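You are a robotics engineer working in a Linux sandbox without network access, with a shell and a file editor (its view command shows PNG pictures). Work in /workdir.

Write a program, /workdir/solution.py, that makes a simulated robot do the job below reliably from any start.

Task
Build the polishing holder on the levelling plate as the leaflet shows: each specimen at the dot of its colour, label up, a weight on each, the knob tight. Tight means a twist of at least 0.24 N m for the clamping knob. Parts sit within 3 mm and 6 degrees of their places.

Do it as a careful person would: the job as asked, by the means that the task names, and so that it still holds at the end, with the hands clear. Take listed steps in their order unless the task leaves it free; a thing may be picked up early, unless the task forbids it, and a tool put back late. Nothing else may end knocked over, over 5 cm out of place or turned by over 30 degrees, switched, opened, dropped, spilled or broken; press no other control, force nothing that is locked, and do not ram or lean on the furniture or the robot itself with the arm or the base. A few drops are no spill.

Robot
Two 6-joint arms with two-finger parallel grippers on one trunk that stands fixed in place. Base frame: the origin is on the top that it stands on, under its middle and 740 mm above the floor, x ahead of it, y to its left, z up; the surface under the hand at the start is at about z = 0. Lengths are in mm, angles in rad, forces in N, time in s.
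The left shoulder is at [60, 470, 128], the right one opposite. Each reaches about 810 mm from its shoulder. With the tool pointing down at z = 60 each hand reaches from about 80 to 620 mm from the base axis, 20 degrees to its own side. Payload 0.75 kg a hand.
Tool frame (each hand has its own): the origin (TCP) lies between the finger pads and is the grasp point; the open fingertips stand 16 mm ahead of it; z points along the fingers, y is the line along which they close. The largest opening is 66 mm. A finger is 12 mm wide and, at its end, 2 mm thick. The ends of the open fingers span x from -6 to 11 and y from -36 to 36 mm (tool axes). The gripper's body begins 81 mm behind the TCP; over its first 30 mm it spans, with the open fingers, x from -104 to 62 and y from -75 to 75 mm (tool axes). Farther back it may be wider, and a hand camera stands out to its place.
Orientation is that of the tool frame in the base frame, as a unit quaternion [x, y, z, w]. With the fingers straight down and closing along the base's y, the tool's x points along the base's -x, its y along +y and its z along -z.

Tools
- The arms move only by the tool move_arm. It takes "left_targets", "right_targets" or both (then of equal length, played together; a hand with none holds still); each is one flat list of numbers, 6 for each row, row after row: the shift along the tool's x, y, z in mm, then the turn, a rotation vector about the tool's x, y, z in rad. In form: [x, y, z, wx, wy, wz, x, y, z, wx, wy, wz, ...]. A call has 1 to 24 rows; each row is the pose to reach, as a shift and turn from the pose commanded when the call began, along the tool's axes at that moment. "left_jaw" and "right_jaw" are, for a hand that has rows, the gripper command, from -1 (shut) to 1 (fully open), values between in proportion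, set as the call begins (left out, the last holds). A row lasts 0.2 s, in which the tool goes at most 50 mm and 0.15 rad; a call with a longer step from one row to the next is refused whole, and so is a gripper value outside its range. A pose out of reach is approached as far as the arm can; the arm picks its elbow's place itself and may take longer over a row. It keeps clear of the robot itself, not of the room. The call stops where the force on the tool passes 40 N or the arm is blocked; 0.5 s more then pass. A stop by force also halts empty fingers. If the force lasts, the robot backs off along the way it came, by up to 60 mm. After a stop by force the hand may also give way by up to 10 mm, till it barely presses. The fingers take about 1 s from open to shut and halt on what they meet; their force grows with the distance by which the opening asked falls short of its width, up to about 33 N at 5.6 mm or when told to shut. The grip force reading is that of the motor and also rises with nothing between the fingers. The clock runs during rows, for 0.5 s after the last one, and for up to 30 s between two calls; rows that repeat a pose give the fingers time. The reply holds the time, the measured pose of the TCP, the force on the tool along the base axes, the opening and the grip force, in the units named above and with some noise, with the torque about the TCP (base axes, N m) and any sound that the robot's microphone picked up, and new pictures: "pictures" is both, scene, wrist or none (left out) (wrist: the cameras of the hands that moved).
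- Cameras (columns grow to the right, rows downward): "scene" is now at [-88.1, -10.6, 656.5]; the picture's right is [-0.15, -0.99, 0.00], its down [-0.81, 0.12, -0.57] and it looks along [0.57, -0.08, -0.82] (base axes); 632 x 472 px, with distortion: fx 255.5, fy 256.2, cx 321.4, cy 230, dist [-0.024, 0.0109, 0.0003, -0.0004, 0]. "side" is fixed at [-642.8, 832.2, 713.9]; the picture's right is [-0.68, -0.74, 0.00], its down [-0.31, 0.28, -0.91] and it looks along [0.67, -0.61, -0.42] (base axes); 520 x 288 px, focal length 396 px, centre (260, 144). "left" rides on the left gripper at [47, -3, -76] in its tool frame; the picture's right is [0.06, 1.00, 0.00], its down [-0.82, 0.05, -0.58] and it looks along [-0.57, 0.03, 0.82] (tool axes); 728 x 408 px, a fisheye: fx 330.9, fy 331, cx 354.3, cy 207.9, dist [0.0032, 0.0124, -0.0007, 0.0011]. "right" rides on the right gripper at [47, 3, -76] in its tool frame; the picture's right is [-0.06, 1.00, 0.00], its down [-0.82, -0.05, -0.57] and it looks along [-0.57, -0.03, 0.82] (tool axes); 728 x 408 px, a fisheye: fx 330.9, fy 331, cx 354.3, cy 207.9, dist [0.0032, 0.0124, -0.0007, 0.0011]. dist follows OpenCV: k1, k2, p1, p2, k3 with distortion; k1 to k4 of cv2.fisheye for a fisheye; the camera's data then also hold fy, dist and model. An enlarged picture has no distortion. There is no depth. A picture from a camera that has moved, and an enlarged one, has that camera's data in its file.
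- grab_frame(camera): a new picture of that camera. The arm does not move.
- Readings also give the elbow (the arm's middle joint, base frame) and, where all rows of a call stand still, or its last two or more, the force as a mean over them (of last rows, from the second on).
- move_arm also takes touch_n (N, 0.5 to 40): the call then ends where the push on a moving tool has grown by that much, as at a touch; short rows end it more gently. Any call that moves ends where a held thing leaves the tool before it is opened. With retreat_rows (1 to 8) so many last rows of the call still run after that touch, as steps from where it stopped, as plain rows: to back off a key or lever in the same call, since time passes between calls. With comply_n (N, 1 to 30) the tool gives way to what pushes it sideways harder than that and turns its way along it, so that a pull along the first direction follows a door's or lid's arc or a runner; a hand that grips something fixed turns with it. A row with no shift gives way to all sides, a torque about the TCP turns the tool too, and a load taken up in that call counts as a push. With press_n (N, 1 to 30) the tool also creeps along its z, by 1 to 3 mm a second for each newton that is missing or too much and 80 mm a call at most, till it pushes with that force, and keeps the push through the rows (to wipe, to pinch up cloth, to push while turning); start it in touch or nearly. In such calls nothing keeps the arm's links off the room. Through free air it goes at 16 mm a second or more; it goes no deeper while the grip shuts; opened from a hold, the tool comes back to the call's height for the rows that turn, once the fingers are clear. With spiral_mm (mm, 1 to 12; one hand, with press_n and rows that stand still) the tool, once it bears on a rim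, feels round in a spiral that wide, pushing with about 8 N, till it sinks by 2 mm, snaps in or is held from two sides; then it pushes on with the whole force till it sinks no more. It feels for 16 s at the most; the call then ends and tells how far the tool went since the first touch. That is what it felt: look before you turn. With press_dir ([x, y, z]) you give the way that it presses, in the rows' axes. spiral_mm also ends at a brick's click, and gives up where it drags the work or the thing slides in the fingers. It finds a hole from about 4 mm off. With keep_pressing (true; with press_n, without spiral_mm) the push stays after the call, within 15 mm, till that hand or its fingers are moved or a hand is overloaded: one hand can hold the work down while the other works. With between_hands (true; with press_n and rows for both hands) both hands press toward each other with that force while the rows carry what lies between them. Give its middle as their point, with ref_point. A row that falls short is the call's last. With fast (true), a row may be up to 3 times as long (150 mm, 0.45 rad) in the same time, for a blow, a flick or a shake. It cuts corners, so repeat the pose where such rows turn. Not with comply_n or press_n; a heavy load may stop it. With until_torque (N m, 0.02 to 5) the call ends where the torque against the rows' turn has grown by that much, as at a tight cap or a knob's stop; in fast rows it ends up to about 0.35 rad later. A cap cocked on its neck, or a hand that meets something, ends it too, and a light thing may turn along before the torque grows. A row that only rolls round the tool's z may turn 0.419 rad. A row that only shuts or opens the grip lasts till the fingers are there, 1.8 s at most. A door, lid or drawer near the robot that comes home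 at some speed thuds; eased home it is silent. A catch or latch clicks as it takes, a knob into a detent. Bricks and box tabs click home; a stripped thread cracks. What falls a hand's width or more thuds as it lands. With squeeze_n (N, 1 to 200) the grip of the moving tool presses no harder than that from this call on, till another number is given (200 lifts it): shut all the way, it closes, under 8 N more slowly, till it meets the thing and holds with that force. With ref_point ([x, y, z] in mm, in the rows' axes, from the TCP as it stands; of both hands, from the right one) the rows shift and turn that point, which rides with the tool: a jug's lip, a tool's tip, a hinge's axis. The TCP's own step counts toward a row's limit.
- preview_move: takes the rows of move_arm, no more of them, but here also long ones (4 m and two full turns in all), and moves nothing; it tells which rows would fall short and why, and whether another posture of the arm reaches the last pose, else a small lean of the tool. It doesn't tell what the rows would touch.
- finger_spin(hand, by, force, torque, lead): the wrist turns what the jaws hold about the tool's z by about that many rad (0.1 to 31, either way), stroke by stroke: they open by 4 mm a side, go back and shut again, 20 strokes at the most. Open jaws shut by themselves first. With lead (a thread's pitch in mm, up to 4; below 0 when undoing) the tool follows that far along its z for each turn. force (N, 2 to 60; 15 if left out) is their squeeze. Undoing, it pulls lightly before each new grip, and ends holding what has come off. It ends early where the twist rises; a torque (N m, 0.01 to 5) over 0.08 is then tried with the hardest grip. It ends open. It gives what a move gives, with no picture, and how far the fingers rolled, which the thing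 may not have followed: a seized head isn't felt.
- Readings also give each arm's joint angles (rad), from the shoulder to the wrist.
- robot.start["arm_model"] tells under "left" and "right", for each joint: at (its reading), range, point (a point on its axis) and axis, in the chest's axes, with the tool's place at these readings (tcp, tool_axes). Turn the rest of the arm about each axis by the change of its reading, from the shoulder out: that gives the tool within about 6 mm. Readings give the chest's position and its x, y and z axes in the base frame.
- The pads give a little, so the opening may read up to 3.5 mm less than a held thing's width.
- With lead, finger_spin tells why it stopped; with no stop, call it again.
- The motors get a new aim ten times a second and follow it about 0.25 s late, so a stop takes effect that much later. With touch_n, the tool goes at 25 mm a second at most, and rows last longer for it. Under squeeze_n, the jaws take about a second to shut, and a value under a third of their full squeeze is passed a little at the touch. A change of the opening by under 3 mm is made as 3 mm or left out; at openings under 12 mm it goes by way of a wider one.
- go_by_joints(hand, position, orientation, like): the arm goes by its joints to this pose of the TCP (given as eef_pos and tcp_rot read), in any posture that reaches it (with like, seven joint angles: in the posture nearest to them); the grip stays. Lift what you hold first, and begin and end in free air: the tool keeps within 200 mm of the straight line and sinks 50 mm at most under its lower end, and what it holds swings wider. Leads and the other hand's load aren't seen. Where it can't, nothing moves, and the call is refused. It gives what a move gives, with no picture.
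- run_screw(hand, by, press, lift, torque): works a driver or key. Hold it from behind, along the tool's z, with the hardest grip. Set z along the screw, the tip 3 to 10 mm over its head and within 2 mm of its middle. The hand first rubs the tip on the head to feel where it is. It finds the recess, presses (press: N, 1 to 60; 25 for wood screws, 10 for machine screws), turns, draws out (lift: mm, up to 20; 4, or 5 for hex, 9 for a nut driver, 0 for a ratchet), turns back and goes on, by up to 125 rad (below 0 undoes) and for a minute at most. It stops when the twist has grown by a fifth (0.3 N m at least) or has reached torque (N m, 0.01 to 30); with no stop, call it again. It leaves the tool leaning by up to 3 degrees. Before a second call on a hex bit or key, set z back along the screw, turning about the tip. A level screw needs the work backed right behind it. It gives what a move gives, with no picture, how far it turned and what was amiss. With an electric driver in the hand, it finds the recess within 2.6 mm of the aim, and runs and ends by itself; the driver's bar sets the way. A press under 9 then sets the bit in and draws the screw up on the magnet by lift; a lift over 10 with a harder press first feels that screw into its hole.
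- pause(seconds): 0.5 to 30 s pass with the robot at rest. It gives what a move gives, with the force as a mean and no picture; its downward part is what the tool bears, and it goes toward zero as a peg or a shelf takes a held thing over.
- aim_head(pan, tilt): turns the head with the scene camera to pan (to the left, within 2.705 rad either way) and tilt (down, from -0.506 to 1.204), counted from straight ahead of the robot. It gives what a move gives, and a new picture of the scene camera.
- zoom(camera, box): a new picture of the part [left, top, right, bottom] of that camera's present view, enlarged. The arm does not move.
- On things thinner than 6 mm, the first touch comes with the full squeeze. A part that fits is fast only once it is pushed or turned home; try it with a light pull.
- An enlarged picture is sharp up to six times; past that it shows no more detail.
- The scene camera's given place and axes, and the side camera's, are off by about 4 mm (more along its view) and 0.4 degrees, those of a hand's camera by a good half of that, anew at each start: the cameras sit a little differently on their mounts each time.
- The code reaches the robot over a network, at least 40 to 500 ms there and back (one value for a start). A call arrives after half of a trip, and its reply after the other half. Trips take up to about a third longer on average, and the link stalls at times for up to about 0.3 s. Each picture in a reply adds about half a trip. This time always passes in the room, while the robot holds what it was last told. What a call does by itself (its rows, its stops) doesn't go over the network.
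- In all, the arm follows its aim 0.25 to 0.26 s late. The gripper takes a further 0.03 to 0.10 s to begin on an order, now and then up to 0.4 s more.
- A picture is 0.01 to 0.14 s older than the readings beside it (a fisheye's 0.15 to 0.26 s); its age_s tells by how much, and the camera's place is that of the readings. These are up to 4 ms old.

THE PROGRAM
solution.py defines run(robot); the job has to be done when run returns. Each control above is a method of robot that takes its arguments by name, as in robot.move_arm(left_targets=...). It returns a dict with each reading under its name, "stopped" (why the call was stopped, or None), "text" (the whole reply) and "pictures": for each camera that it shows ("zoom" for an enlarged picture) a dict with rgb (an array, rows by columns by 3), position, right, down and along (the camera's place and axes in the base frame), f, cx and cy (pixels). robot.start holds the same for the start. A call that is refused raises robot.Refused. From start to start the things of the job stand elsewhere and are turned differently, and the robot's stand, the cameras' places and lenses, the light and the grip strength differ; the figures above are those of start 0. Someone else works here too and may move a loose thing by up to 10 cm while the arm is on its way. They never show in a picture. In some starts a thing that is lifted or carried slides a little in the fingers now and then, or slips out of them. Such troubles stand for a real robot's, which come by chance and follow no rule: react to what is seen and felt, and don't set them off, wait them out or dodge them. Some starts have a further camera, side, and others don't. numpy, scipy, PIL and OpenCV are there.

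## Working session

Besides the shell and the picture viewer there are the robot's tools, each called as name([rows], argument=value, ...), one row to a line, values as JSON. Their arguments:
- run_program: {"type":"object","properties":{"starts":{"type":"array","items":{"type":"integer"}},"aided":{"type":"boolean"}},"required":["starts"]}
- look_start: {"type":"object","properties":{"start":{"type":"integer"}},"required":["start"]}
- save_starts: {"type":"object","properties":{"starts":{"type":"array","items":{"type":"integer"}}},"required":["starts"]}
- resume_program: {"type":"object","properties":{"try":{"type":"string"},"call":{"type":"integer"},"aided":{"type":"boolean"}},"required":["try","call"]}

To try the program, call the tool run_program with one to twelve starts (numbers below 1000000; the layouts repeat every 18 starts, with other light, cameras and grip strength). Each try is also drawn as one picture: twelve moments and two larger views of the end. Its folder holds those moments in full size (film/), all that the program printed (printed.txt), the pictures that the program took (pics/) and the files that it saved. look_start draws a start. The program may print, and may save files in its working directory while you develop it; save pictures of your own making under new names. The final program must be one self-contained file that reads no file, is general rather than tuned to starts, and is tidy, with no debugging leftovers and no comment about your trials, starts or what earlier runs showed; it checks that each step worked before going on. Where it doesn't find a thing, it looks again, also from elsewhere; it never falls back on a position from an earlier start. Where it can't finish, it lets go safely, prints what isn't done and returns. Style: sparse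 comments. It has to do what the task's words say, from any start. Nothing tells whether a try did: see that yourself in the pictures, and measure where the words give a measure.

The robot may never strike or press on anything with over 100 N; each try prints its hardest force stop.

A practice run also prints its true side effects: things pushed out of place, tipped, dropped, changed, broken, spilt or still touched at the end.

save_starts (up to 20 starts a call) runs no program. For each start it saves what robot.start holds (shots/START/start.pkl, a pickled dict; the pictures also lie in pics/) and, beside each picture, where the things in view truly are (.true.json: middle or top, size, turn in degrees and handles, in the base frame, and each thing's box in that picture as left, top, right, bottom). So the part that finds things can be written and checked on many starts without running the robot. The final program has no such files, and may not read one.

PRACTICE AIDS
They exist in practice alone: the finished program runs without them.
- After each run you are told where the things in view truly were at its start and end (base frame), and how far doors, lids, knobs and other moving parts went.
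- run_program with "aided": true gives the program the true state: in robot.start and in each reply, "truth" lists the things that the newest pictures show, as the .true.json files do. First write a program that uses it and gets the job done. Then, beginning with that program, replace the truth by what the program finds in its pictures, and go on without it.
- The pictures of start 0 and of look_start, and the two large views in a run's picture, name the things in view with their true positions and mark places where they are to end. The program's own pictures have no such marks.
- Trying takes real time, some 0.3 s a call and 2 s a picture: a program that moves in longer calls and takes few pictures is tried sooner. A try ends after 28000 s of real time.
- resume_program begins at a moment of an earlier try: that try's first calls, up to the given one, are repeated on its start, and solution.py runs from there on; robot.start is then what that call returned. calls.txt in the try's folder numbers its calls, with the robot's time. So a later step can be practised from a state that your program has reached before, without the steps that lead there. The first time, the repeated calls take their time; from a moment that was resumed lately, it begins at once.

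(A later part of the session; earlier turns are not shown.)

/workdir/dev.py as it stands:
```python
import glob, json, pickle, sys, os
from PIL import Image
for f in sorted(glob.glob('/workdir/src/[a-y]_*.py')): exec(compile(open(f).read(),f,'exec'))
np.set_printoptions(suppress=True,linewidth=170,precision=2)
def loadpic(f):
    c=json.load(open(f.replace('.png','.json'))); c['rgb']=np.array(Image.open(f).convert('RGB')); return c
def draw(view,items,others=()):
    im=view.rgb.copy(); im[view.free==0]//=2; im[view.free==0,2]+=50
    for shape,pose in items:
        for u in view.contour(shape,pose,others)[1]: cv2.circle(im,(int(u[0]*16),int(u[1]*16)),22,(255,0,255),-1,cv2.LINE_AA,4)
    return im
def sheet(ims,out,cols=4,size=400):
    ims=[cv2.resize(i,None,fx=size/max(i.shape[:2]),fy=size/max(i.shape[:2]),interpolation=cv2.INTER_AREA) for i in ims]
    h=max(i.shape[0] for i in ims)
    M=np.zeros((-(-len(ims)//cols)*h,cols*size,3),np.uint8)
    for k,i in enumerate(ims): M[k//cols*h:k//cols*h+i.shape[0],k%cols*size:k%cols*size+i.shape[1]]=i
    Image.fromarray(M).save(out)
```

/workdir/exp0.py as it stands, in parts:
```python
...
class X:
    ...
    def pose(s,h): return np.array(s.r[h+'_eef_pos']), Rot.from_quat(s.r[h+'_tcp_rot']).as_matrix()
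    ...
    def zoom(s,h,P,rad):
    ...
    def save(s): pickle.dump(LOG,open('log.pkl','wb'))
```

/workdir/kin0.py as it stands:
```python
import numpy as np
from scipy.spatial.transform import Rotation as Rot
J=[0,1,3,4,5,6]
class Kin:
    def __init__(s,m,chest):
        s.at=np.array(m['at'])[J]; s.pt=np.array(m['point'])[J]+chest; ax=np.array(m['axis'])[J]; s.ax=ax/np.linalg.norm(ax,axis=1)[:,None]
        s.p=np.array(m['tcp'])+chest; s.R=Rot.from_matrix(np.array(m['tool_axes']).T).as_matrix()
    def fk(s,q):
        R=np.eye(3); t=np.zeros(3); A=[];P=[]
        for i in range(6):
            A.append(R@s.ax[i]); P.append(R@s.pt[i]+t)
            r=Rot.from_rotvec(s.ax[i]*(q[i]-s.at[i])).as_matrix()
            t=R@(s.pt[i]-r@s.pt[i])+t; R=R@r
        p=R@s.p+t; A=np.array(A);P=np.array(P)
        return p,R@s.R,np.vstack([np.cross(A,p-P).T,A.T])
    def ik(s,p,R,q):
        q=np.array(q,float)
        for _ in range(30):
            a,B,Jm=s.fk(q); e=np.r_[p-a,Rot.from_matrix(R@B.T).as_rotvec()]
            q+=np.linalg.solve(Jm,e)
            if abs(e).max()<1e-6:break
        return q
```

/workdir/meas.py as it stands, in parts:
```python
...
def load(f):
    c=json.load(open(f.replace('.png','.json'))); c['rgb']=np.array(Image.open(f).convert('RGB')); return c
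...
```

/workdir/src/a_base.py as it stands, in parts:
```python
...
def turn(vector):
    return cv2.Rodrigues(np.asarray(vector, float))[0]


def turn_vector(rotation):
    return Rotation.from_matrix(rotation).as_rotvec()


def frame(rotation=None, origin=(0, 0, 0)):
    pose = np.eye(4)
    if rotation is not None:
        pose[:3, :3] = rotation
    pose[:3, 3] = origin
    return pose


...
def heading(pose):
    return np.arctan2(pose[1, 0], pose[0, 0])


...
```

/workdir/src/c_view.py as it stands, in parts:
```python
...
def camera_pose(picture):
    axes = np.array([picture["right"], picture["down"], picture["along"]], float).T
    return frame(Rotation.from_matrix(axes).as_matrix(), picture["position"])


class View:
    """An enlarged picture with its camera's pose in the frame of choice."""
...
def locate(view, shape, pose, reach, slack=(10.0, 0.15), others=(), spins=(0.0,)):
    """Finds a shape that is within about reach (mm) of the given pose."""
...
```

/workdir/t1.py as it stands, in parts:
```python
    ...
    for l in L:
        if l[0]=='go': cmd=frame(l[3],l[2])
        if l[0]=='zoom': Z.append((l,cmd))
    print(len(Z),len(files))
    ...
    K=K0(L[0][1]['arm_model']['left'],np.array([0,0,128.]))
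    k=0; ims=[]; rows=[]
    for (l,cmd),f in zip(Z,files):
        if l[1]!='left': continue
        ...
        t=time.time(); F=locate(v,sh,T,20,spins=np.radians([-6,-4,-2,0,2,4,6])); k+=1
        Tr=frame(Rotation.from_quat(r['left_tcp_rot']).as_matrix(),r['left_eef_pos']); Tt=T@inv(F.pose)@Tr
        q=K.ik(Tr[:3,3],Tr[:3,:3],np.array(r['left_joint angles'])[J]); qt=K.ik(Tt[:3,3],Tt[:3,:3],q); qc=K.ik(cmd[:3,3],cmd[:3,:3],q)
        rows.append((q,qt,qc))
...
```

```bash
cd /workdir; python3 - <<'E'
s=open('t1.py').read()
s=s.replace("Tr=frame(Rotation.from_quat(r['left_tcp_rot']).as_matrix(),r['left_eef_pos']);","Tr=v.pose@inv(M);")
s=s.replace("np.array(r['left_joint angles'])[J])","np.array(qr)[J])").replace("Z.append((l,cmd))","Z.append((l,cmd,qr))").replace("cmd=frame(l[3],l[2])","cmd=frame(l[3],l[2]); qr=l[4]['left_joint angles']").replace("for (l,cmd),f","for (l,cmd,qr),f")
s=s.replace("    k=0; ims","    M=inv(frame(K.R,K.p))@camera_pose(L[0][2]['left']); print(M[:3,3]); k=0; ims")
open('t1.py','w').write(s)
E
python3 t1.py
```

```text
84 84
[270.07 -12.22  22.06] [ 0.21  0.16 29.54] 0.8375022905503512 [254.92 193.31  22.02] [ 0.36 -0.09 29.65] 0.8572848520314167
[ 47.12  -2.72 -77.  ]
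1 0.21 [-2.1 -8.9  0.3] [-2.3 -3.   1.8] b [  37.    6.   12. -107.  -49.  132.] q [ 1.28  0.14  1.77 -0.19  0.81  1.54] e [ 6. -6.  3.  1. 16.  2.]
2 0.25 [ -4.9 -15.9   1.4] [-2.1 -3.   6. ] b [  61.   26.  -25. -127.  -23.  222.] q [ 1.24  0.17  1.69 -0.1   0.92  0.59] e [  7. -15.  19.  -5.  -8.  13.]
3 0.20 [-3.7 -9.4 -1.4] [-2.7 -1.9  7.2] b [ 21. -25.  46. -15. -90. 142.] q [1.12 0.46 1.18 0.09 1.5  0.37] e [  2. -12.  17.  -3.  -4.   5.]
4 0.25 [-2.7 -8.6  3.7] [-1.3 -3.   2.5] b [ 38. -16.  14. -58. -67.  87.] q [1.04 0.24 1.62 0.31 1.01 1.02] e [ 5. 10.  3. -3. -0.  2.]
5 0.10 [  8.5   9.8 -14.3] [1.9 0.5 0.3] b [-29.  16.  20.   8.  -1. -29.] q [1.16 0.07 1.87 0.05 0.75 0.15] e [-0. 10.  1. -2.  2. 12.]
6 0.20 [  3.  -14.6   2.3] [-2.5 -0.8  2. ] b [ 11.  23. -27. -27. -36.  66.] q [ 1.23  0.11  1.8  -0.14  0.86  0.56] e [ -2. -16.  21.  -1. -10.  -2.]
7 0.26 [-4.3 -7.   0.4] [-1.6 -3.   4.8] b [  34.  -38.   58.  -41. -104.  100.] q [1.   0.38 1.34 0.32 1.31 0.88] e [  2. -22.  29.  -1.  -9.  -6.]
8 0.79 [-1.3 -7.3  0.2] [-1.5 -1.5 -3.5] b [ 18.  -7.  10. -10. -43. -34.] q [ 1.13 -0.24  2.11 -0.15  1.15  0.25] e [-2.  2.  7.  3. -4.  3.]
9 0.72 [ 2.1 -0.1 -3.9] [-0.3 -3.7 -2. ] b [ 14. -16.  23. -18. -53. -42.] q [ 0.53 -0.31  2.21  0.5   1.2   0.42] e [ -2.  -1.   2.   6.   1. -11.]
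10 0.76 [ 0.3 -3.1 -1. ] [-0.9 -2.9 -2.2] b [ 21. -15.  20. -13. -49. -26.] q [ 0.71 -0.34  2.28  0.28  1.01 -0.76] e [-10.   2.  -4.   9.   9. -14.]
11 0.72 [ 1.  -2.7 -3.1] [-1.1 -3.  -2.5] b [ 16. -14.  23. -11. -53. -40.] q [ 0.66 -0.19  2.13  0.31  1.21 -0.37] e [ -1. -16.  19.   4.  -3.  -8.]
12 0.80 [ 1.8 -2.7 -0.6] [-0.3 -3.3 -2.1] b [ 24. -11.  14. -19. -47. -26.] q [ 0.68 -0.54  2.44  0.38  0.95 -0.41] e [ -9.  -1.  -3.   9.   9. -11.]
13 0.78 [-0.7 -5.8 -1.2] [-1.6 -2.1 -3.2] b [ 20. -12.  19. -10. -50. -33.] q [ 0.96 -0.3   2.12  0.    1.22 -0.07] e [ -6. -11.  18.   6. -10.  -4.]
14 0.71 [ 1.7 -2.3 -2.5] [-1.  -3.1 -2.4] b [ 14. -14.  21. -13. -51. -40.] q [ 0.68 -0.25  2.1   0.31  1.22  0.11] e [ -5. -16.  13.   1.   3. -13.]
15 0.24 [-1.8 -8.4 -0.3] [-2.6 -1.8  1.4] b [ 15. -14.  25. -14. -64.  41.] q [1187.  509. 1099.    4. 1534.  583.] e [ -1. -19.  14.   3.   4.  -4.]
16 0.26 [ -1.1 -10.2   0.8] [-2.1 -1.7  3.5] b [ 16.   0.  -3. -16. -43.  78.] q [1188.  522. 1080.    4. 1541.  583.] e [ -0. -14.   9.   3.   6.  -4.]
17 0.24 [ -0.6 -10.8   1.1] [-2.1 -1.6  4.9] b [ 15.   4.  -9. -15. -40. 101.] q [1188.  528. 1071.    4. 1543.  583.] e [ -1. -16.  15.   3.   2.  -4.]
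18 0.21 [ 6.8 -6.   1.9] [-3.4  0.5  5.2] b [-19. -11.  13.  28. -55.  70.] q [1188.  538. 1058.    3. 1546.  585.] e [ -1. -15.  16.   3.  -1.  -2.]
19 0.24 [-0.7 -6.7 -0.6] [-3.4 -2.1  7. ] b [ 13. -33.  59. -17. -95. 135.] q [1187.  550. 1041.    4. 1551.  585.] e [ -1. -12.  14.   3.  -2.  -3.]
20 0.23 [-0.7 -6.9 -0.6] [-3.4 -2.2  7.1] b [ 13. -32.  57. -18. -94. 138.] q [1187.  550. 1041.    4. 1551.  585.] e [-1. -3. -1.  3.  4. -3.]
21 0.18 [10.4 -4.7 -0.6] [-3.9  1.1  0.6] b [-32. -11.  22.  44. -65. -25.] q [1188.  550. 1055.    3. 1546.  585.] e [-1.  5. -1.  3.  5. -2.]
22 0.24 [ -0.9 -10.5   1.4] [-2.2 -1.7  3.8] b [ 15.   0.  -5. -15. -41.  81.] q [1188.  549. 1076.    3. 1538.  586.] e [-0. 13.  5.  2.  2. -2.]
23 0.24 [ -0.6 -11.7   2.2] [-1.7 -1.4  3.2] b [ 14.  13. -30. -11. -20.  70.] q [1187.  542. 1090.    3. 1530.  585.] e [-1. 14.  5.  3.  0. -3.]
24 0.24 [ -0.8 -11.4   2. ] [-1.8 -1.5  3.3] b [ 15.  11. -25. -13. -24.  73.] q [1188.  538. 1095.    3. 1529.  586.] e [ 4. 10. 10.  3. -1.  2.]
25 0.24 [-1.  -8.9  1. ] [-2.3 -1.7  1.5] b [ 13.  -8.  10. -12. -51.  40.] q [1185.  537. 1095.    3. 1529.  583.] e [ 4. 10. 11.  3. -1.  4.]
26 0.23 [ -1.6 -10.7   1.6] [-2.  -1.6  2.5] b [ 16.   3. -11. -13. -34.  61.] q [1178.  536. 1097.    3. 1529.  577.] e [ 2.  8. 12.  2. -1.  2.]
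27 0.24 [-1.6 -9.7  1.3] [-2.1 -1.7  1.3] b [ 15.  -2.  -1. -13. -41.  39.] q [1175.  536. 1096.    3. 1529.  574.] e [ 3.  8. 11.  3. -1.  2.]
28 0.23 [-1.3 -9.1  1.1] [-2.2 -1.7  1.4] b [ 14.  -7.   8. -13. -49.  40.] q [1175.  536. 1096.    3. 1529.  574.] e [-1.  8. 11.  3. -1. -2.]
29 0.24 [ -0.9 -11.7   2.4] [-1.4 -1.4  0.8] b [ 16.  18. -38. -13. -11.  31.] q [1178.  535. 1096.    3. 1528.  576.] e [-3.  8. 11.  3. -1. -3.]
30 0.25 [-0.9 -9.8  1.3] [-2.1 -1.7  1.4] b [ 14.  -1.  -2. -14. -42.  39.] q [1184.  534. 1097.    3. 1528.  582.] e [-1.  7. 12.  3. -2. -1.]
31 0.24 [ -0.6 -12.5   2.7] [-1.4 -1.3  2.9] b [ 15.  21. -44. -12.  -8.  67.] q [1186.  534. 1097.    3. 1527.  584.] e [-2.  7. 12.  2. -2. -3.]
32 0.25 [ -0.8 -11.3   1.8] [-1.8 -1.5  2.9] b [ 15.  10. -23. -13. -25.  66.] q [1187.  534. 1096.    3. 1532.  586.] e [ -1.   7.  23.   2. -10.  -2.]
33 0.25 [ -1.1 -11.3   1.8] [-1.8 -1.5  3. ] b [ 15.  10. -22. -12. -26.  67.] q [1187.  534. 1085.    2. 1547.  585.] e [-1.  8. 25.  2. -9. -2.]
34 0.25 [ -1.3 -11.5   0.7] [-1.8 -1.6  3.2] b [ 16.  11. -21. -14. -28.  73.] q [1187.  533. 1069.    2. 1562.  585.] e [-1.  7. 22.  2. -7. -2.]
35 0.24 [ -0.9 -13.    1.8] [-1.4 -1.4  3.7] b [ 16.  24. -47. -13.  -9.  82.] q [1187.  533. 1057.    2. 1576.  585.] e [-1.  6. 24.  2. -7. -2.]
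36 0.24 [ -1.  -11.1   1.2] [-2.  -1.6  3.8] b [ 15.   7. -15. -14. -34.  82.] q [1187.  533. 1056.    2. 1570.  585.] e [-1.  6.  9.  2.  1. -2.]
37 0.25 [-1.1 -9.6  1. ] [-2.3 -1.7  2.5] b [ 15.  -4.   4. -14. -47.  59.] q [1187.  532. 1066.    2. 1554.  585.] e [-1.  6.  6.  2. -1. -2.]
38 0.24 [ -0.8 -10.7   2.6] [-2.3 -1.8  3.5] b [ 15.  -1.  -7. -15. -41.  76.] q [1187.  531. 1080.    2. 1542.  585.] e [-1.  4.  7.  2. -1. -2.]
39 0.25 [ -1.  -11.6   1.6] [-1.8 -1.6  3.5] b [ 16.  10. -23. -16. -27.  79.] q [1187.  531. 1088.    2. 1531.  586.] e [-1.  3.  3.  2.  1. -2.]
84 84
[267.28  -6.85  30.07] [ 0.11 -0.07 30.04] 0.7866753179772839 [250.26 198.27  30.47] [ 0.24 -0.24 30.09] 0.8086311971961853
[ 47.04  -2.7  -76.58]
1 0.37 [10.5 16.4 -4.8] [ 1.9 -2.1 -0.8] b [-22. -23.  47. -38.  -7. -24.] q [ 1.27  0.14  1.78 -0.19  0.8   1.53] e [-4. -6.  6.  0.  6. -9.]
2 0.75 [11.  21.6 -1.6] [ 1.2 -1.  -1.6] b [-39. -44.  63.   0. -11. -71.] q [ 1.23  0.18  1.68 -0.09  0.93  0.57] e [-2. -6.  8.  3. -5. -1.]
3 0.70 [10.6 22.4 -1.4] [ 1.3 -0.7 -1.3] b [-32. -45.  76. -22. -12. -53.] q [1.11 0.47 1.16 0.09 1.51 0.37] e [-2. -4.  2. -1.  1.  2.]
4 0.75 [ 9.8 22.2 -3.2] [ 1.  -0.8 -2. ] b [-43. -32.  52.  -2.   8. -80.] q [1.03 0.25 1.61 0.31 1.02 1.02] e [-2. 20. -9. -0.  8. -5.]
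5 0.49 [11.5 19.9 -2.4] [ 1.5 -0.8 -2.6] b [ -52.  -28.   39.   29.   13. -120.] q [1.15 0.07 1.86 0.06 0.75 0.14] e [-6. 16. -7.  5.  6. -6.]
6 0.72 [10.8 21.5 -1.8] [ 1.2 -0.9 -1.6] b [-42. -43.  60.   5. -11. -77.] q [ 1.23  0.12  1.79 -0.14  0.86  0.55] e [-6. -9. 11.  2. -8. -5.]
7 0.24 [-5.9 21.6 -8.9] [-0.  -5.3  0.2] b [  19. -103.  179.  -73. -131.   -2.] q [1.   0.4  1.31 0.32 1.32 0.88] e [-2. -4.  1. -0. -1. -6.]
8 0.73 [ 4.1  0.8 -1.5] [ 1.3 -0.5 -1.6] b [ -4.  14.  -8. -16.   7. -29.] q [ 1.12 -0.23  2.11 -0.15  1.15  0.25] e [-10.   9.  -3.   7.  -4.  -6.]
9 0.70 [ 1.2  0.5 -3.5] [ 1.  -0.2 -2.3] b [  5.  21. -12. -17.  10. -28.] q [ 0.53 -0.29  2.21  0.5   1.19  0.43] e [-2. 12. -6.  5. -4. -9.]
10 0.70 [ 0.7  1.1 -3.1] [ 1.1  0.1 -1.8] b [  0.  17.  -7. -10.  11. -26.] q [ 0.72 -0.33  2.29  0.29  1.   -0.76] e [ -9.  10.  -2.  11.   1. -12.]
11 0.65 [ 0.9  1.3 -2.4] [ 1.  -0.1 -2.5] b [  4.  16. -10. -17.  13. -31.] q [ 0.65 -0.17  2.12  0.31  1.21 -0.37] e [-5. -4. 10. 10. -4. -9.]
12 0.74 [ 0.9  0.2 -2.9] [ 1.3 -0.3 -2.1] b [  5.  20.  -9. -15.   8. -27.] q [ 0.68 -0.53  2.44  0.38  0.94 -0.41] e [ -9.  11.  -5.  10.   2. -11.]
13 0.66 [ 2.7  1.5 -1.9] [ 1.3 -0.3 -1.7] b [ -1.  12.  -6. -15.   8. -27.] q [ 0.96 -0.29  2.11  0.    1.22 -0.07] e [-9. -4.  8.  8. -9. -7.]
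14 0.68 [ 1.5  1.2 -3. ] [ 1.1 -0.1 -2.1] b [  2.  17.  -9. -16.  12. -27.] q [ 0.68 -0.24  2.09  0.32  1.22  0.12] e [-2. -2.  4.  5. -1. -9.]
84 84
[277.22  -7.85  16.15] [-0.08  0.2  30.28] 0.7721196968417255 [259.69 197.42  15.24] [ 0.21 -0.04 30.43] 0.7855270832757602
[ 46.88  -3.04 -76.79]
1 0.19 [ 5.6 -1.2 -4. ] [ 0.5 -2.8  4.9] b [  28.   22.   -8. -125.   13.  172.] q [ 1.28  0.14  1.78 -0.19  0.81  1.53] e [ -1. -10.   6.   2.   8.  -3.]
2 0.08 [ 11.2   5.4 -13.6] [ 0.5 -0.7  5.5] b [ -8.  17.  23. -58. -25. 116.] q [ 1.24  0.18  1.68 -0.1   0.92  0.57] e [ -0. -10.  12.   1.  -8.  -1.]
3 0.21 [ 1.6 -3.4 -3. ] [ 4.  -3.6 -4.1] b [ 36.  48. -71. -88.  61. -29.] q [1.11 0.46 1.17 0.09 1.5  0.37] e [ 1. -8. 10. -2. -6. -0.]
4 0.25 [ 1.2 -2.2 -4.7] [ 3.1 -3.3 -5.2] b [ 23.  32. -47. -73.  42. -39.] q [1.03 0.25 1.61 0.31 1.02 1.02] e [  1.  20. -15.  -2.  10.  -2.]
5 0.18 [-4.2 -9.5  2.8] [ 1.1 -1.3  6.8] b [  63.   25.  -45. -152.   34.  259.] q [1.16 0.07 1.86 0.05 0.75 0.14] e [ -5.  16. -11.   1.   7.  -3.]
6 0.19 [ 0.3 -6.4  4.4] [ 0.9 -1.5  4.5] b [ 34.  26. -49. -82.  50. 141.] q [ 1.23  0.12  1.78 -0.14  0.87  0.56] e [-5. -7.  5.  1. -2. -2.]
7 0.25 [ 1.7  2.1 -5.1] [ 1.8 -1.6  0.1] b [ 11.   5.   0. -42.  -0.  20.] q [1.   0.4  1.31 0.33 1.32 0.88] e [ 2.  1. -2.  1.  2. -5.]
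8 0.61 [ 8.3  1.  -1. ] [ 2.7 -2.1 -3.8] b [  5.  22. -14. -50.  12. -49.] q [ 1.12 -0.23  2.1  -0.15  1.15  0.24] e [ -9.  11.  -6.   7.  -6. -10.]
9 0.60 [ 0.6  4.1 -7.3] [ 2.5 -1.4 -4.5] b [ 17.  22.  -9. -52.   9. -46.] q [ 0.53 -0.29  2.21  0.51  1.19  0.42] e [ -2.  11.  -4.   9.  -5. -16.]
10 0.59 [ 3.   1.8 -5.1] [ 2.6 -1.5 -4.4] b [ 16.  26. -14. -49.   8. -42.] q [ 0.72 -0.33  2.28  0.29  1.   -0.76] e [-5. 11. -9. 13.  3. -7.]
11 0.56 [ 3.2  3.2 -5.3] [ 2.4 -1.2 -4.3] b [ 15.  24. -14. -51.  10. -41.] q [ 0.66 -0.18  2.11  0.31  1.21 -0.38] e [ -1.  -5.   6.   5.  -3. -14.]
12 0.67 [ 2.7  2.  -5.4] [ 2.9 -1.7 -4.4] b [ 15.  29. -13. -47.   7. -49.] q [ 0.67 -0.52  2.44  0.38  0.94 -0.42] e [-14.  15.  -6.  16.  -1. -23.]
13 0.57 [ 7.2  2.5 -2.5] [ 2.7 -2.  -3.9] b [  9.  21. -11. -52.   8. -46.] q [ 0.97 -0.29  2.11 -0.    1.21 -0.07] e [ -4.  -8.  11.   3. -13.  -2.]
14 0.60 [ 3.6  4.  -6. ] [ 2.6 -1.5 -4.2] b [ 13.  22. -10. -51.   9. -46.] q [ 0.68 -0.24  2.09  0.32  1.22  0.12] e [-1. -1. -0.  5.  3. -8.]
```

View /workdir/v/a.png

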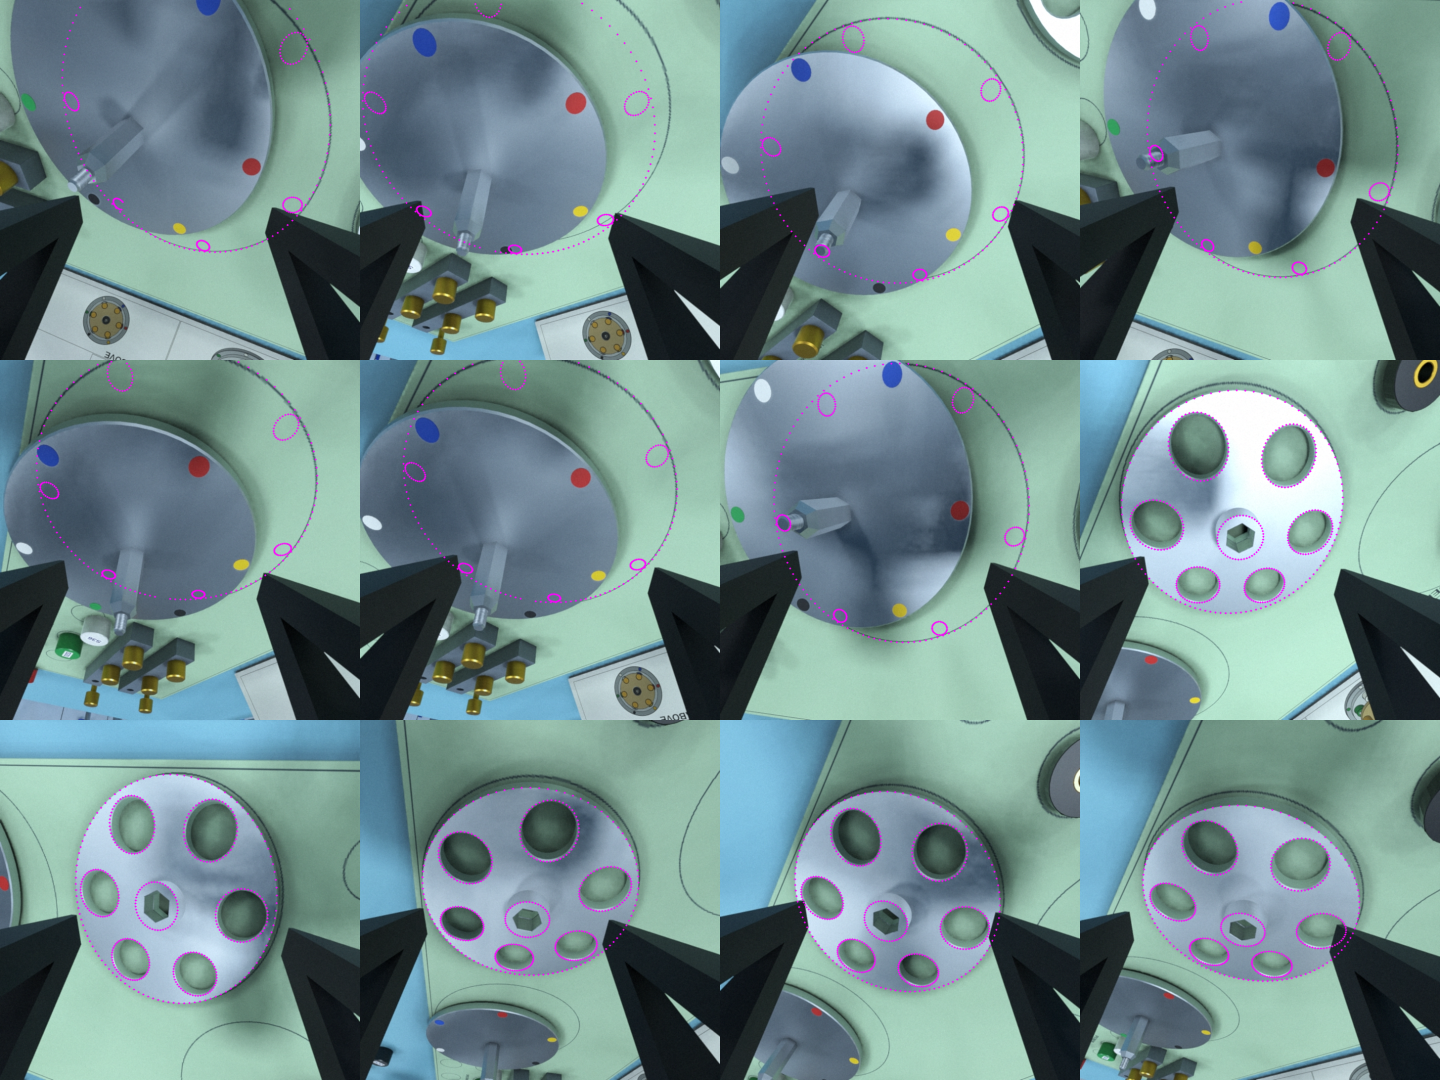

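```bash
cd /workdir
cat > t1.py <<'E'
from dev import *
from kin0 import Kin as K0, J
for run in ('006_start4','006_start9'):
    L=pickle.load(open(f'runs/{run}/log.pkl','rb')); files=sorted(glob.glob(f'runs/{run}/pics/*zoom.png'))
    Z=[];cmd=None
    for l in L:
        if l[0]=='go': cmd=frame(l[3],l[2]); qr=l[4]['left_joint angles']
        if l[0]=='zoom': Z.append((l,cmd,qr))
    K=K0(L[0][1]['arm_model']['left'],np.array([0,0,128.]))
    M=inv(frame(K.R,K.p))@camera_pose(L[0][2]['left'])
    ZZ=[(z,f) for z,f in zip(Z,files) if z[0][1]=='left']
    b=np.zeros(6); bs=[]; PL=None
    for k in list(range(7,14))+[14]+list(range(7))+list(range(14,39)):
        (l,cmd,qr),f=ZZ[k]; c=loadpic(f); Tr=camera_pose(c)@inv(M)
        q=K.ik(Tr[:3,3],Tr[:3,:3],np.array(qr)[J]); p,R,_=K.fk(q+b); Te=frame(R,p); v=View(c,Te@M)
        if 7<=k<14: sh,T=DISC,frame(turn(UP*np.pi/6),(253,195,20))
        else:
            if PL is None:
                F=locate(v,PLATE,frame(turn(UP*np.pi/6),(270,-30,20)),45,slack=(5,.05),spins=np.radians(np.arange(-30,30,2))); PL=frame(turn(UP*heading(F.pose)),[*F.pose[:2,3],20]); print(F.pose[:3,3],F.support); continue
            sh,T=PLATE,PL
        F=locate(v,sh,T,15,spins=np.radians([-4,-2,0,2,4])); Tt=T@inv(F.pose)@Te
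        qt=K.ik(Tt[:3,3],Tt[:3,:3],q); qc=K.ik(cmd[:3,3],cmd[:3,:3],q)
        if 7<=k<14: bs.append(qt-q); b=np.mean(bs,0); continue
        p,R,_=K.fk(q+b)
        print(k,'%.2f'%F.support,(Tt[:3,3]-p).round(1),np.degrees(turn_vector(Tt[:3,:3]@R.T)).round(1),'b',(1000*(qt-q)).round().astype(int),'q',(1000*q).round().astype(int),'e',(1000*(q-qc)).round().astype(int))
E
python3 t1.py
```

```text
[232.86 -59.8   11.01] 0.08273828302375602
0 0.85 [ 6.7 -3.9 -0.7] [ 0.2 -0.1  3.6] b [ 20  12 -13 -53 -26  48] q [1284  140 1773 -192  814 1536] e [ 6 -6  3  1 16  2]
1 0.85 [ 6.7 -5.  -1. ] [ 0.1 -0.1  3.6] b [ 19  14 -15 -46 -33  43] q [1244  171 1687 -103  925  585] e [  7 -15  19  -5  -8  13]
2 0.71 [ 7.6 -1.7 -2.5] [-0.2  0.1  3.5] b [  6   1   5 -13 -56  14] q [1116  457 1176   90 1503  373] e [  2 -12  17  -3  -4   5]
3 0.83 [ 6.6 -1.6 -1.1] [ 0.1 -0.3  3.3] b [ 18  -6  12 -39 -67  31] q [1037  244 1625  311 1008 1022] e [ 5 10  3 -3  0  2]
4 0.75 [ 4.5 -5.  -0.7] [ 0.1 -0.   3.6] b [ 30   8  -6 -71 -44  74] q [1160   66 1867   51  750  155] e [ 0 10  1 -2  2 12]
5 0.75 [ 4.9 -4.9 -0.6] [0.1 0.  3.6] b [ 23  13 -14 -49 -30  51] q [1235  109 1799 -138  862  556] e [ -2 -16  21  -1 -10  -2]
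6 0.72 [ 7.8  0.3 -2. ] [ 0.  -0.1  3.5] b [  9 -11  22 -23 -71  16] q [1001  381 1342  323 1314  882] e [  2 -22  29  -1  -9  -6]
14 0.71 [ 8.1 -2.5 -2.4] [-0.   0.3  3.5] b [  4  11 -13 -11 -40  13] q [1187  509 1099    4 1534  583] e [ -1 -19  14   3   4  -4]
15 0.70 [ 8.9 -2.8 -1.6] [0.2 0.3 3.6] b [  4  17 -27 -13 -29  13] q [1188  522 1080    4 1541  583] e [  0 -14   9   3   6  -4]
16 0.71 [ 9.2 -3.4 -1.2] [0.3 0.3 3.5] b [  3  21 -35 -12 -23  12] q [1188  528 1071    4 1543  583] e [ -1 -16  15   3   2  -4]
17 0.73 [ 9.3 -3.3 -1. ] [0.3 0.3 3.6] b [  3  21 -36 -12 -22  12] q [1188  538 1058    3 1546  585] e [ -1 -15  16   3  -1  -2]
18 0.74 [ 9.2 -3.2 -1.1] [0.3 0.3 3.6] b [  4  22 -37 -13 -21  13] q [1187  550 1041    4 1551  585] e [ -1 -12  14   3  -2  -3]
19 0.74 [ 9.4 -3.3 -1. ] [0.3 0.3 3.5] b [  3  23 -39 -12 -20  12] q [1187  550 1041    4 1551  585] e [-1 -3 -1  3  4 -3]
20 0.70 [ 9.3 -3.5 -1. ] [0.3 0.3 3.5] b [  3  23 -39 -12 -20  12] q [1188  550 1055    3 1546  585] e [-1  5 -1  3  5 -2]
21 0.69 [ 9.2 -3.  -1.6] [0.1 0.2 3.6] b [  3  16 -25 -11 -32  12] q [1188  549 1076    3 1538  586] e [ 0 13  5  2  2 -2]
22 0.69 [ 8.8 -3.  -1.8] [0.1 0.2 3.6] b [  4  15 -23 -12 -33  13] q [1187  542 1090    3 1530  585] e [-1 14  5  3  0 -3]
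23 0.70 [ 9.  -2.7 -1.8] [0.  0.2 3.6] b [  3  14 -20 -11 -35  12] q [1188  538 1095    3 1529  586] e [ 4 10 10  3 -1  2]
24 0.70 [ 8.8 -2.6 -1.9] [0.  0.2 3.6] b [  3  13 -19 -11 -35  12] q [1185  537 1095    3 1529  583] e [ 4 10 11  3 -1  4]
25 0.70 [ 8.3 -2.9 -1.9] [0.1 0.2 3.5] b [  5  14 -20 -12 -35  13] q [1178  536 1097    3 1529  577] e [ 2  8 12  2 -1  2]
26 0.69 [ 8.4 -2.6 -1.9] [0.1 0.2 3.5] b [  4  13 -19 -12 -35  13] q [1175  536 1096    3 1529  574] e [ 3  8 11  3 -1  2]
27 0.69 [ 8.6 -2.4 -1.9] [0.  0.1 3.6] b [  4  12 -17 -12 -37  13] q [1175  536 1096    3 1529  574] e [-1  8 11  3 -1 -2]
28 0.69 [ 8.7 -2.7 -1.8] [0.1 0.2 3.6] b [  4  14 -21 -12 -34  13] q [1178  535 1096    3 1528  576] e [-3  8 11  3 -1 -3]
29 0.70 [ 9.1 -2.7 -1.9] [0.  0.2 3.6] b [  3  14 -20 -12 -35  12] q [1184  534 1097    3 1528  582] e [-1  7 12  3 -2 -1]
30 0.70 [ 9.  -2.8 -1.7] [0.  0.2 3.6] b [  3  14 -21 -12 -35  13] q [1186  534 1097    3 1527  584] e [-2  7 12  2 -2 -3]
31 0.69 [ 8.9 -2.7 -1.9] [0.1 0.2 3.5] b [  3  14 -21 -12 -34  12] q [1187  534 1096    3 1532  586] e [ -1   7  23   2 -10  -2]
32 0.70 [ 8.6 -2.7 -1.8] [0.  0.2 3.6] b [  3  13 -20 -11 -35  13] q [1187  534 1085    2 1547  585] e [-1  8 25  2 -9 -2]
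33 0.69 [ 8.7 -2.7 -2.5] [0.1 0.2 3.5] b [  3  14 -19 -11 -36  12] q [1187  533 1069    2 1562  585] e [-1  7 22  2 -7 -2]
34 0.70 [ 8.8 -2.9 -1.9] [0.1 0.2 3.5] b [  3  15 -22 -11 -34  12] q [1187  533 1057    2 1576  585] e [-1  6 24  2 -7 -2]
35 0.71 [ 8.9 -2.8 -1.7] [0.1 0.2 3.5] b [  4  15 -22 -13 -34  13] q [1187  533 1056    2 1570  585] e [-1  6  9  2  1 -2]
36 0.69 [ 9.1 -3.4 -0.9] [0.3 0.4 3.6] b [  3  22 -38 -11 -20  13] q [1187  532 1066    2 1554  585] e [-1  6  6  2 -1 -2]
37 0.70 [ 9.  -3.6  0.1] [0.  0.1 3.6] b [  4  17 -32 -13 -27  13] q [1187  531 1080    2 1542  585] e [-1  4  7  2 -1 -2]
38 0.70 [ 9.  -3.1 -1.6] [0.2 0.2 3.6] b [  4  17 -27 -13 -30  13] q [1187  531 1088    2 1531  586] e [-1  3  3  2  1 -2]
[254.21 -45.89  15.69] 0.636956106322563
0 0.80 [0.1 1.2 1.7] [-0.  -0.2  0.2] b [ 14  18 -10 -57  12 -37] q [1278  136 1776 -192  806 1531] e [ -1 -10   6   2   8  -3]
1 0.70 [ 0.2 -0.2  3. ] [-0.1 -0.2  0.1] b [ 14  20 -18 -54  16 -42] q [1237  176 1679  -96  924  572] e [  0 -10  12   1  -8  -1]
2 0.69 [-1.4  0.   4.4] [ 0.2 -0.4  0.1] b [ 18  20 -22 -59  22 -37] q [1115  461 1168   91 1501  368] e [ 1 -8 10 -2 -6  0]
3 0.68 [-2.5 -0.   2.3] [ 0.1 -0.3 -0.1] b [ 20  17 -12 -58  13 -37] q [1034  254 1606  313 1019 1019] e [  1  20 -15  -2  10  -2]
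4 0.78 [-0.6 -1.1  2.3] [-0.  0. -0.] b [ 15  23 -20 -51  17 -43] q [1156   73 1856   54  754  140] e [ -5  16 -11   1   7  -3]
5 0.67 [-0.1  0.2  2.4] [-0.1 -0.2  0.1] b [ 14  19 -14 -54  13 -42] q [1232  118 1783 -136  870  555] e [-5 -7  5  1 -2 -2]
6 0.71 [-2.5  0.4  2.8] [ 0.  -0.3 -0.1] b [ 19  14  -8 -57  10 -39] q [1002  404 1311  325 1324  882] e [ 2  1 -2  1  2 -5]
14 0.64 [-0.8 -0.7  4.6] [ 0.3 -0.4  0.1] b [ 18  26 -32 -58  29 -40] q [1187  526 1075    6 1539  582] e [ -1  -2 -10   6   9  -5]
15 0.65 [-0.8 -0.6  4.6] [ 0.3 -0.4  0.1] b [ 17  26 -33 -58  29 -40] q [1187  536 1061    6 1544  583] e [ -1   0 -10   6   8  -5]
16 0.63 [-0.9 -0.6  5. ] [ 0.3 -0.3  0. ] b [ 17  27 -34 -57  31 -41] q [1187  544 1048    6 1549  583] e [-1 -1 -9  6  8 -4]
17 0.64 [-0.6 -0.4  5.1] [ 0.3 -0.3  0.1] b [ 16  26 -34 -56  31 -41] q [1187  553 1033    6 1555  583] e [-1  0 -9  6  8 -4]
18 0.64 [-0.5 -0.7  5.1] [ 0.3 -0.3  0. ] b [ 17  29 -38 -57  33 -42] q [1187  562 1017    6 1561  583] e [ -1  -1 -10   6   8  -4]
19 0.63 [-0.4 -0.5  5. ] [ 0.3 -0.2  0. ] b [ 16  28 -36 -56  32 -42] q [1187  562 1016    6 1562  583] e [ -1   9 -26   6  14  -4]
20 0.64 [-0.6 -0.4  4.7] [ 0.2 -0.2  0. ] b [ 16  26 -32 -55  29 -42] q [1187  563 1030    6 1556  583] e [ -2  18 -26   6  15  -4]
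21 0.63 [-0.8 -0.6  4.9] [ 0.3 -0.4 -0. ] b [ 18  26 -33 -58  30 -41] q [1187  562 1045    6 1549  584] e [ -1  26 -26   5  14  -4]
22 0.65 [-0.8 -0.7  4.6] [ 0.3 -0.5  0.1] b [ 18  25 -31 -60  27 -38] q [1187  556 1065    6 1541  584] e [ -1  28 -20   6  11  -3]
23 0.66 [-1.1 -0.7  4.7] [ 0.3 -0.5  0.1] b [ 19  25 -30 -59  28 -38] q [1184  555 1068    6 1538  583] e [  0  27 -17   5   9  -1]
24 0.65 [-0.9 -0.7  4.8] [ 0.3 -0.4  0.1] b [ 18  26 -32 -59  29 -39] q [1179  553 1069    6 1538  578] e [ -1  26 -16   6   8  -2]
25 0.64 [-0.9 -0.9  4.7] [ 0.3 -0.4  0.1] b [ 18  26 -32 -59  28 -39] q [1174  552 1070    6 1538  573] e [ -2  24 -14   5   8  -3]
26 0.65 [-0.8 -1.   4.8] [ 0.3 -0.4  0.1] b [ 18  27 -35 -59  31 -39] q [1172  551 1072    6 1536  571] e [  0  23 -12   5   7  -1]
27 0.65 [-0.7 -0.9  4.8] [ 0.3 -0.4  0.1] b [ 18  27 -34 -59  30 -40] q [1172  550 1073    6 1536  571] e [ -4  22 -12   5   6  -5]
28 0.64 [-1.1 -0.7  4.7] [ 0.3 -0.5  0.1] b [ 19  25 -30 -60  27 -37] q [1175  550 1072    6 1537  573] e [ -5  22 -13   5   7  -7]
29 0.64 [-1.  -0.9  4.8] [ 0.3 -0.4  0.1] b [ 19  27 -33 -59  30 -39] q [1179  549 1073    6 1536  577] e [ -6  22 -12   5   7  -7]
30 0.64 [-0.5 -0.5  4.8] [ 0.3 -0.5  0.1] b [ 18  26 -32 -60  29 -39] q [1183  549 1073    6 1536  582] e [ -5  21 -12   5   6  -5]
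31 0.65 [-0.7 -0.4  4.8] [ 0.3 -0.5  0.1] b [ 18  24 -29 -60  27 -39] q [1184  549 1071    6 1546  582] e [-5 22 -2  5  3 -6]
32 0.64 [-1.1 -0.4  4.4] [ 0.2 -0.5  0.1] b [ 19  23 -26 -60  24 -38] q [1183  548 1064    6 1557  581] e [-5 21  4  5  1 -6]
33 0.65 [-1.1 -0.8  4.5] [ 0.3 -0.5  0.1] b [ 19  26 -31 -59  28 -38] q [1183  546 1048    5 1570  582] e [-5 19  1  5  1 -5]
34 0.64 [-0.9 -0.9  4.5] [ 0.3 -0.4  0. ] b [ 18  28 -34 -59  30 -40] q [1183  545 1038    5 1582  582] e [-5 19  5  5  0 -5]
35 0.65 [-1.  -0.7  4.8] [ 0.3 -0.5  0.1] b [ 19  27 -33 -60  30 -38] q [1184  545 1037    5 1580  583] e [-4 19 -9  5 11 -5]
36 0.64 [-0.9 -0.6  4.7] [ 0.3 -0.4  0. ] b [ 18  27 -33 -58  30 -41] q [1184  545 1041    5 1567  583] e [ -4  19 -19   5  11  -5]
37 0.65 [-0.7 -0.5  4.7] [ 0.3 -0.4  0.1] b [ 18  26 -32 -59  29 -40] q [1185  545 1054    5 1553  583] e [ -4  18 -18   5  11  -4]
38 0.64 [-1.1 -0.6  4.8] [ 0.3 -0.4  0.1] b [ 19  25 -31 -59  29 -39] q [1184  545 1064    5 1541  583] e [ -4  18 -21   5  11  -5]
```

```bash
cd /workdir
python3 - <<'E'
from PIL import Image
a=Image.open('shots/12/pics/000_side.png').convert('RGB').resize((1300,720),Image.LANCZOS)
a.save('v/a.png')
Image.open('runs/005_start22/pics/015_scene.png').convert('RGB').resize((1264,944),Image.LANCZOS).save('v/b.png')
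E
cat shots/12/pics/000_side.json
```

```text
{"position": [715.3, -729.0, 380.6], "right": [0.7918, 0.6107, 0.0], "down": [0.1769, -0.2294, -0.9571], "along": [-0.5845, 0.7579, -0.2897], "f": 395.6, "cx": 260.0, "cy": 144.0, "age_s": 0.046}
```

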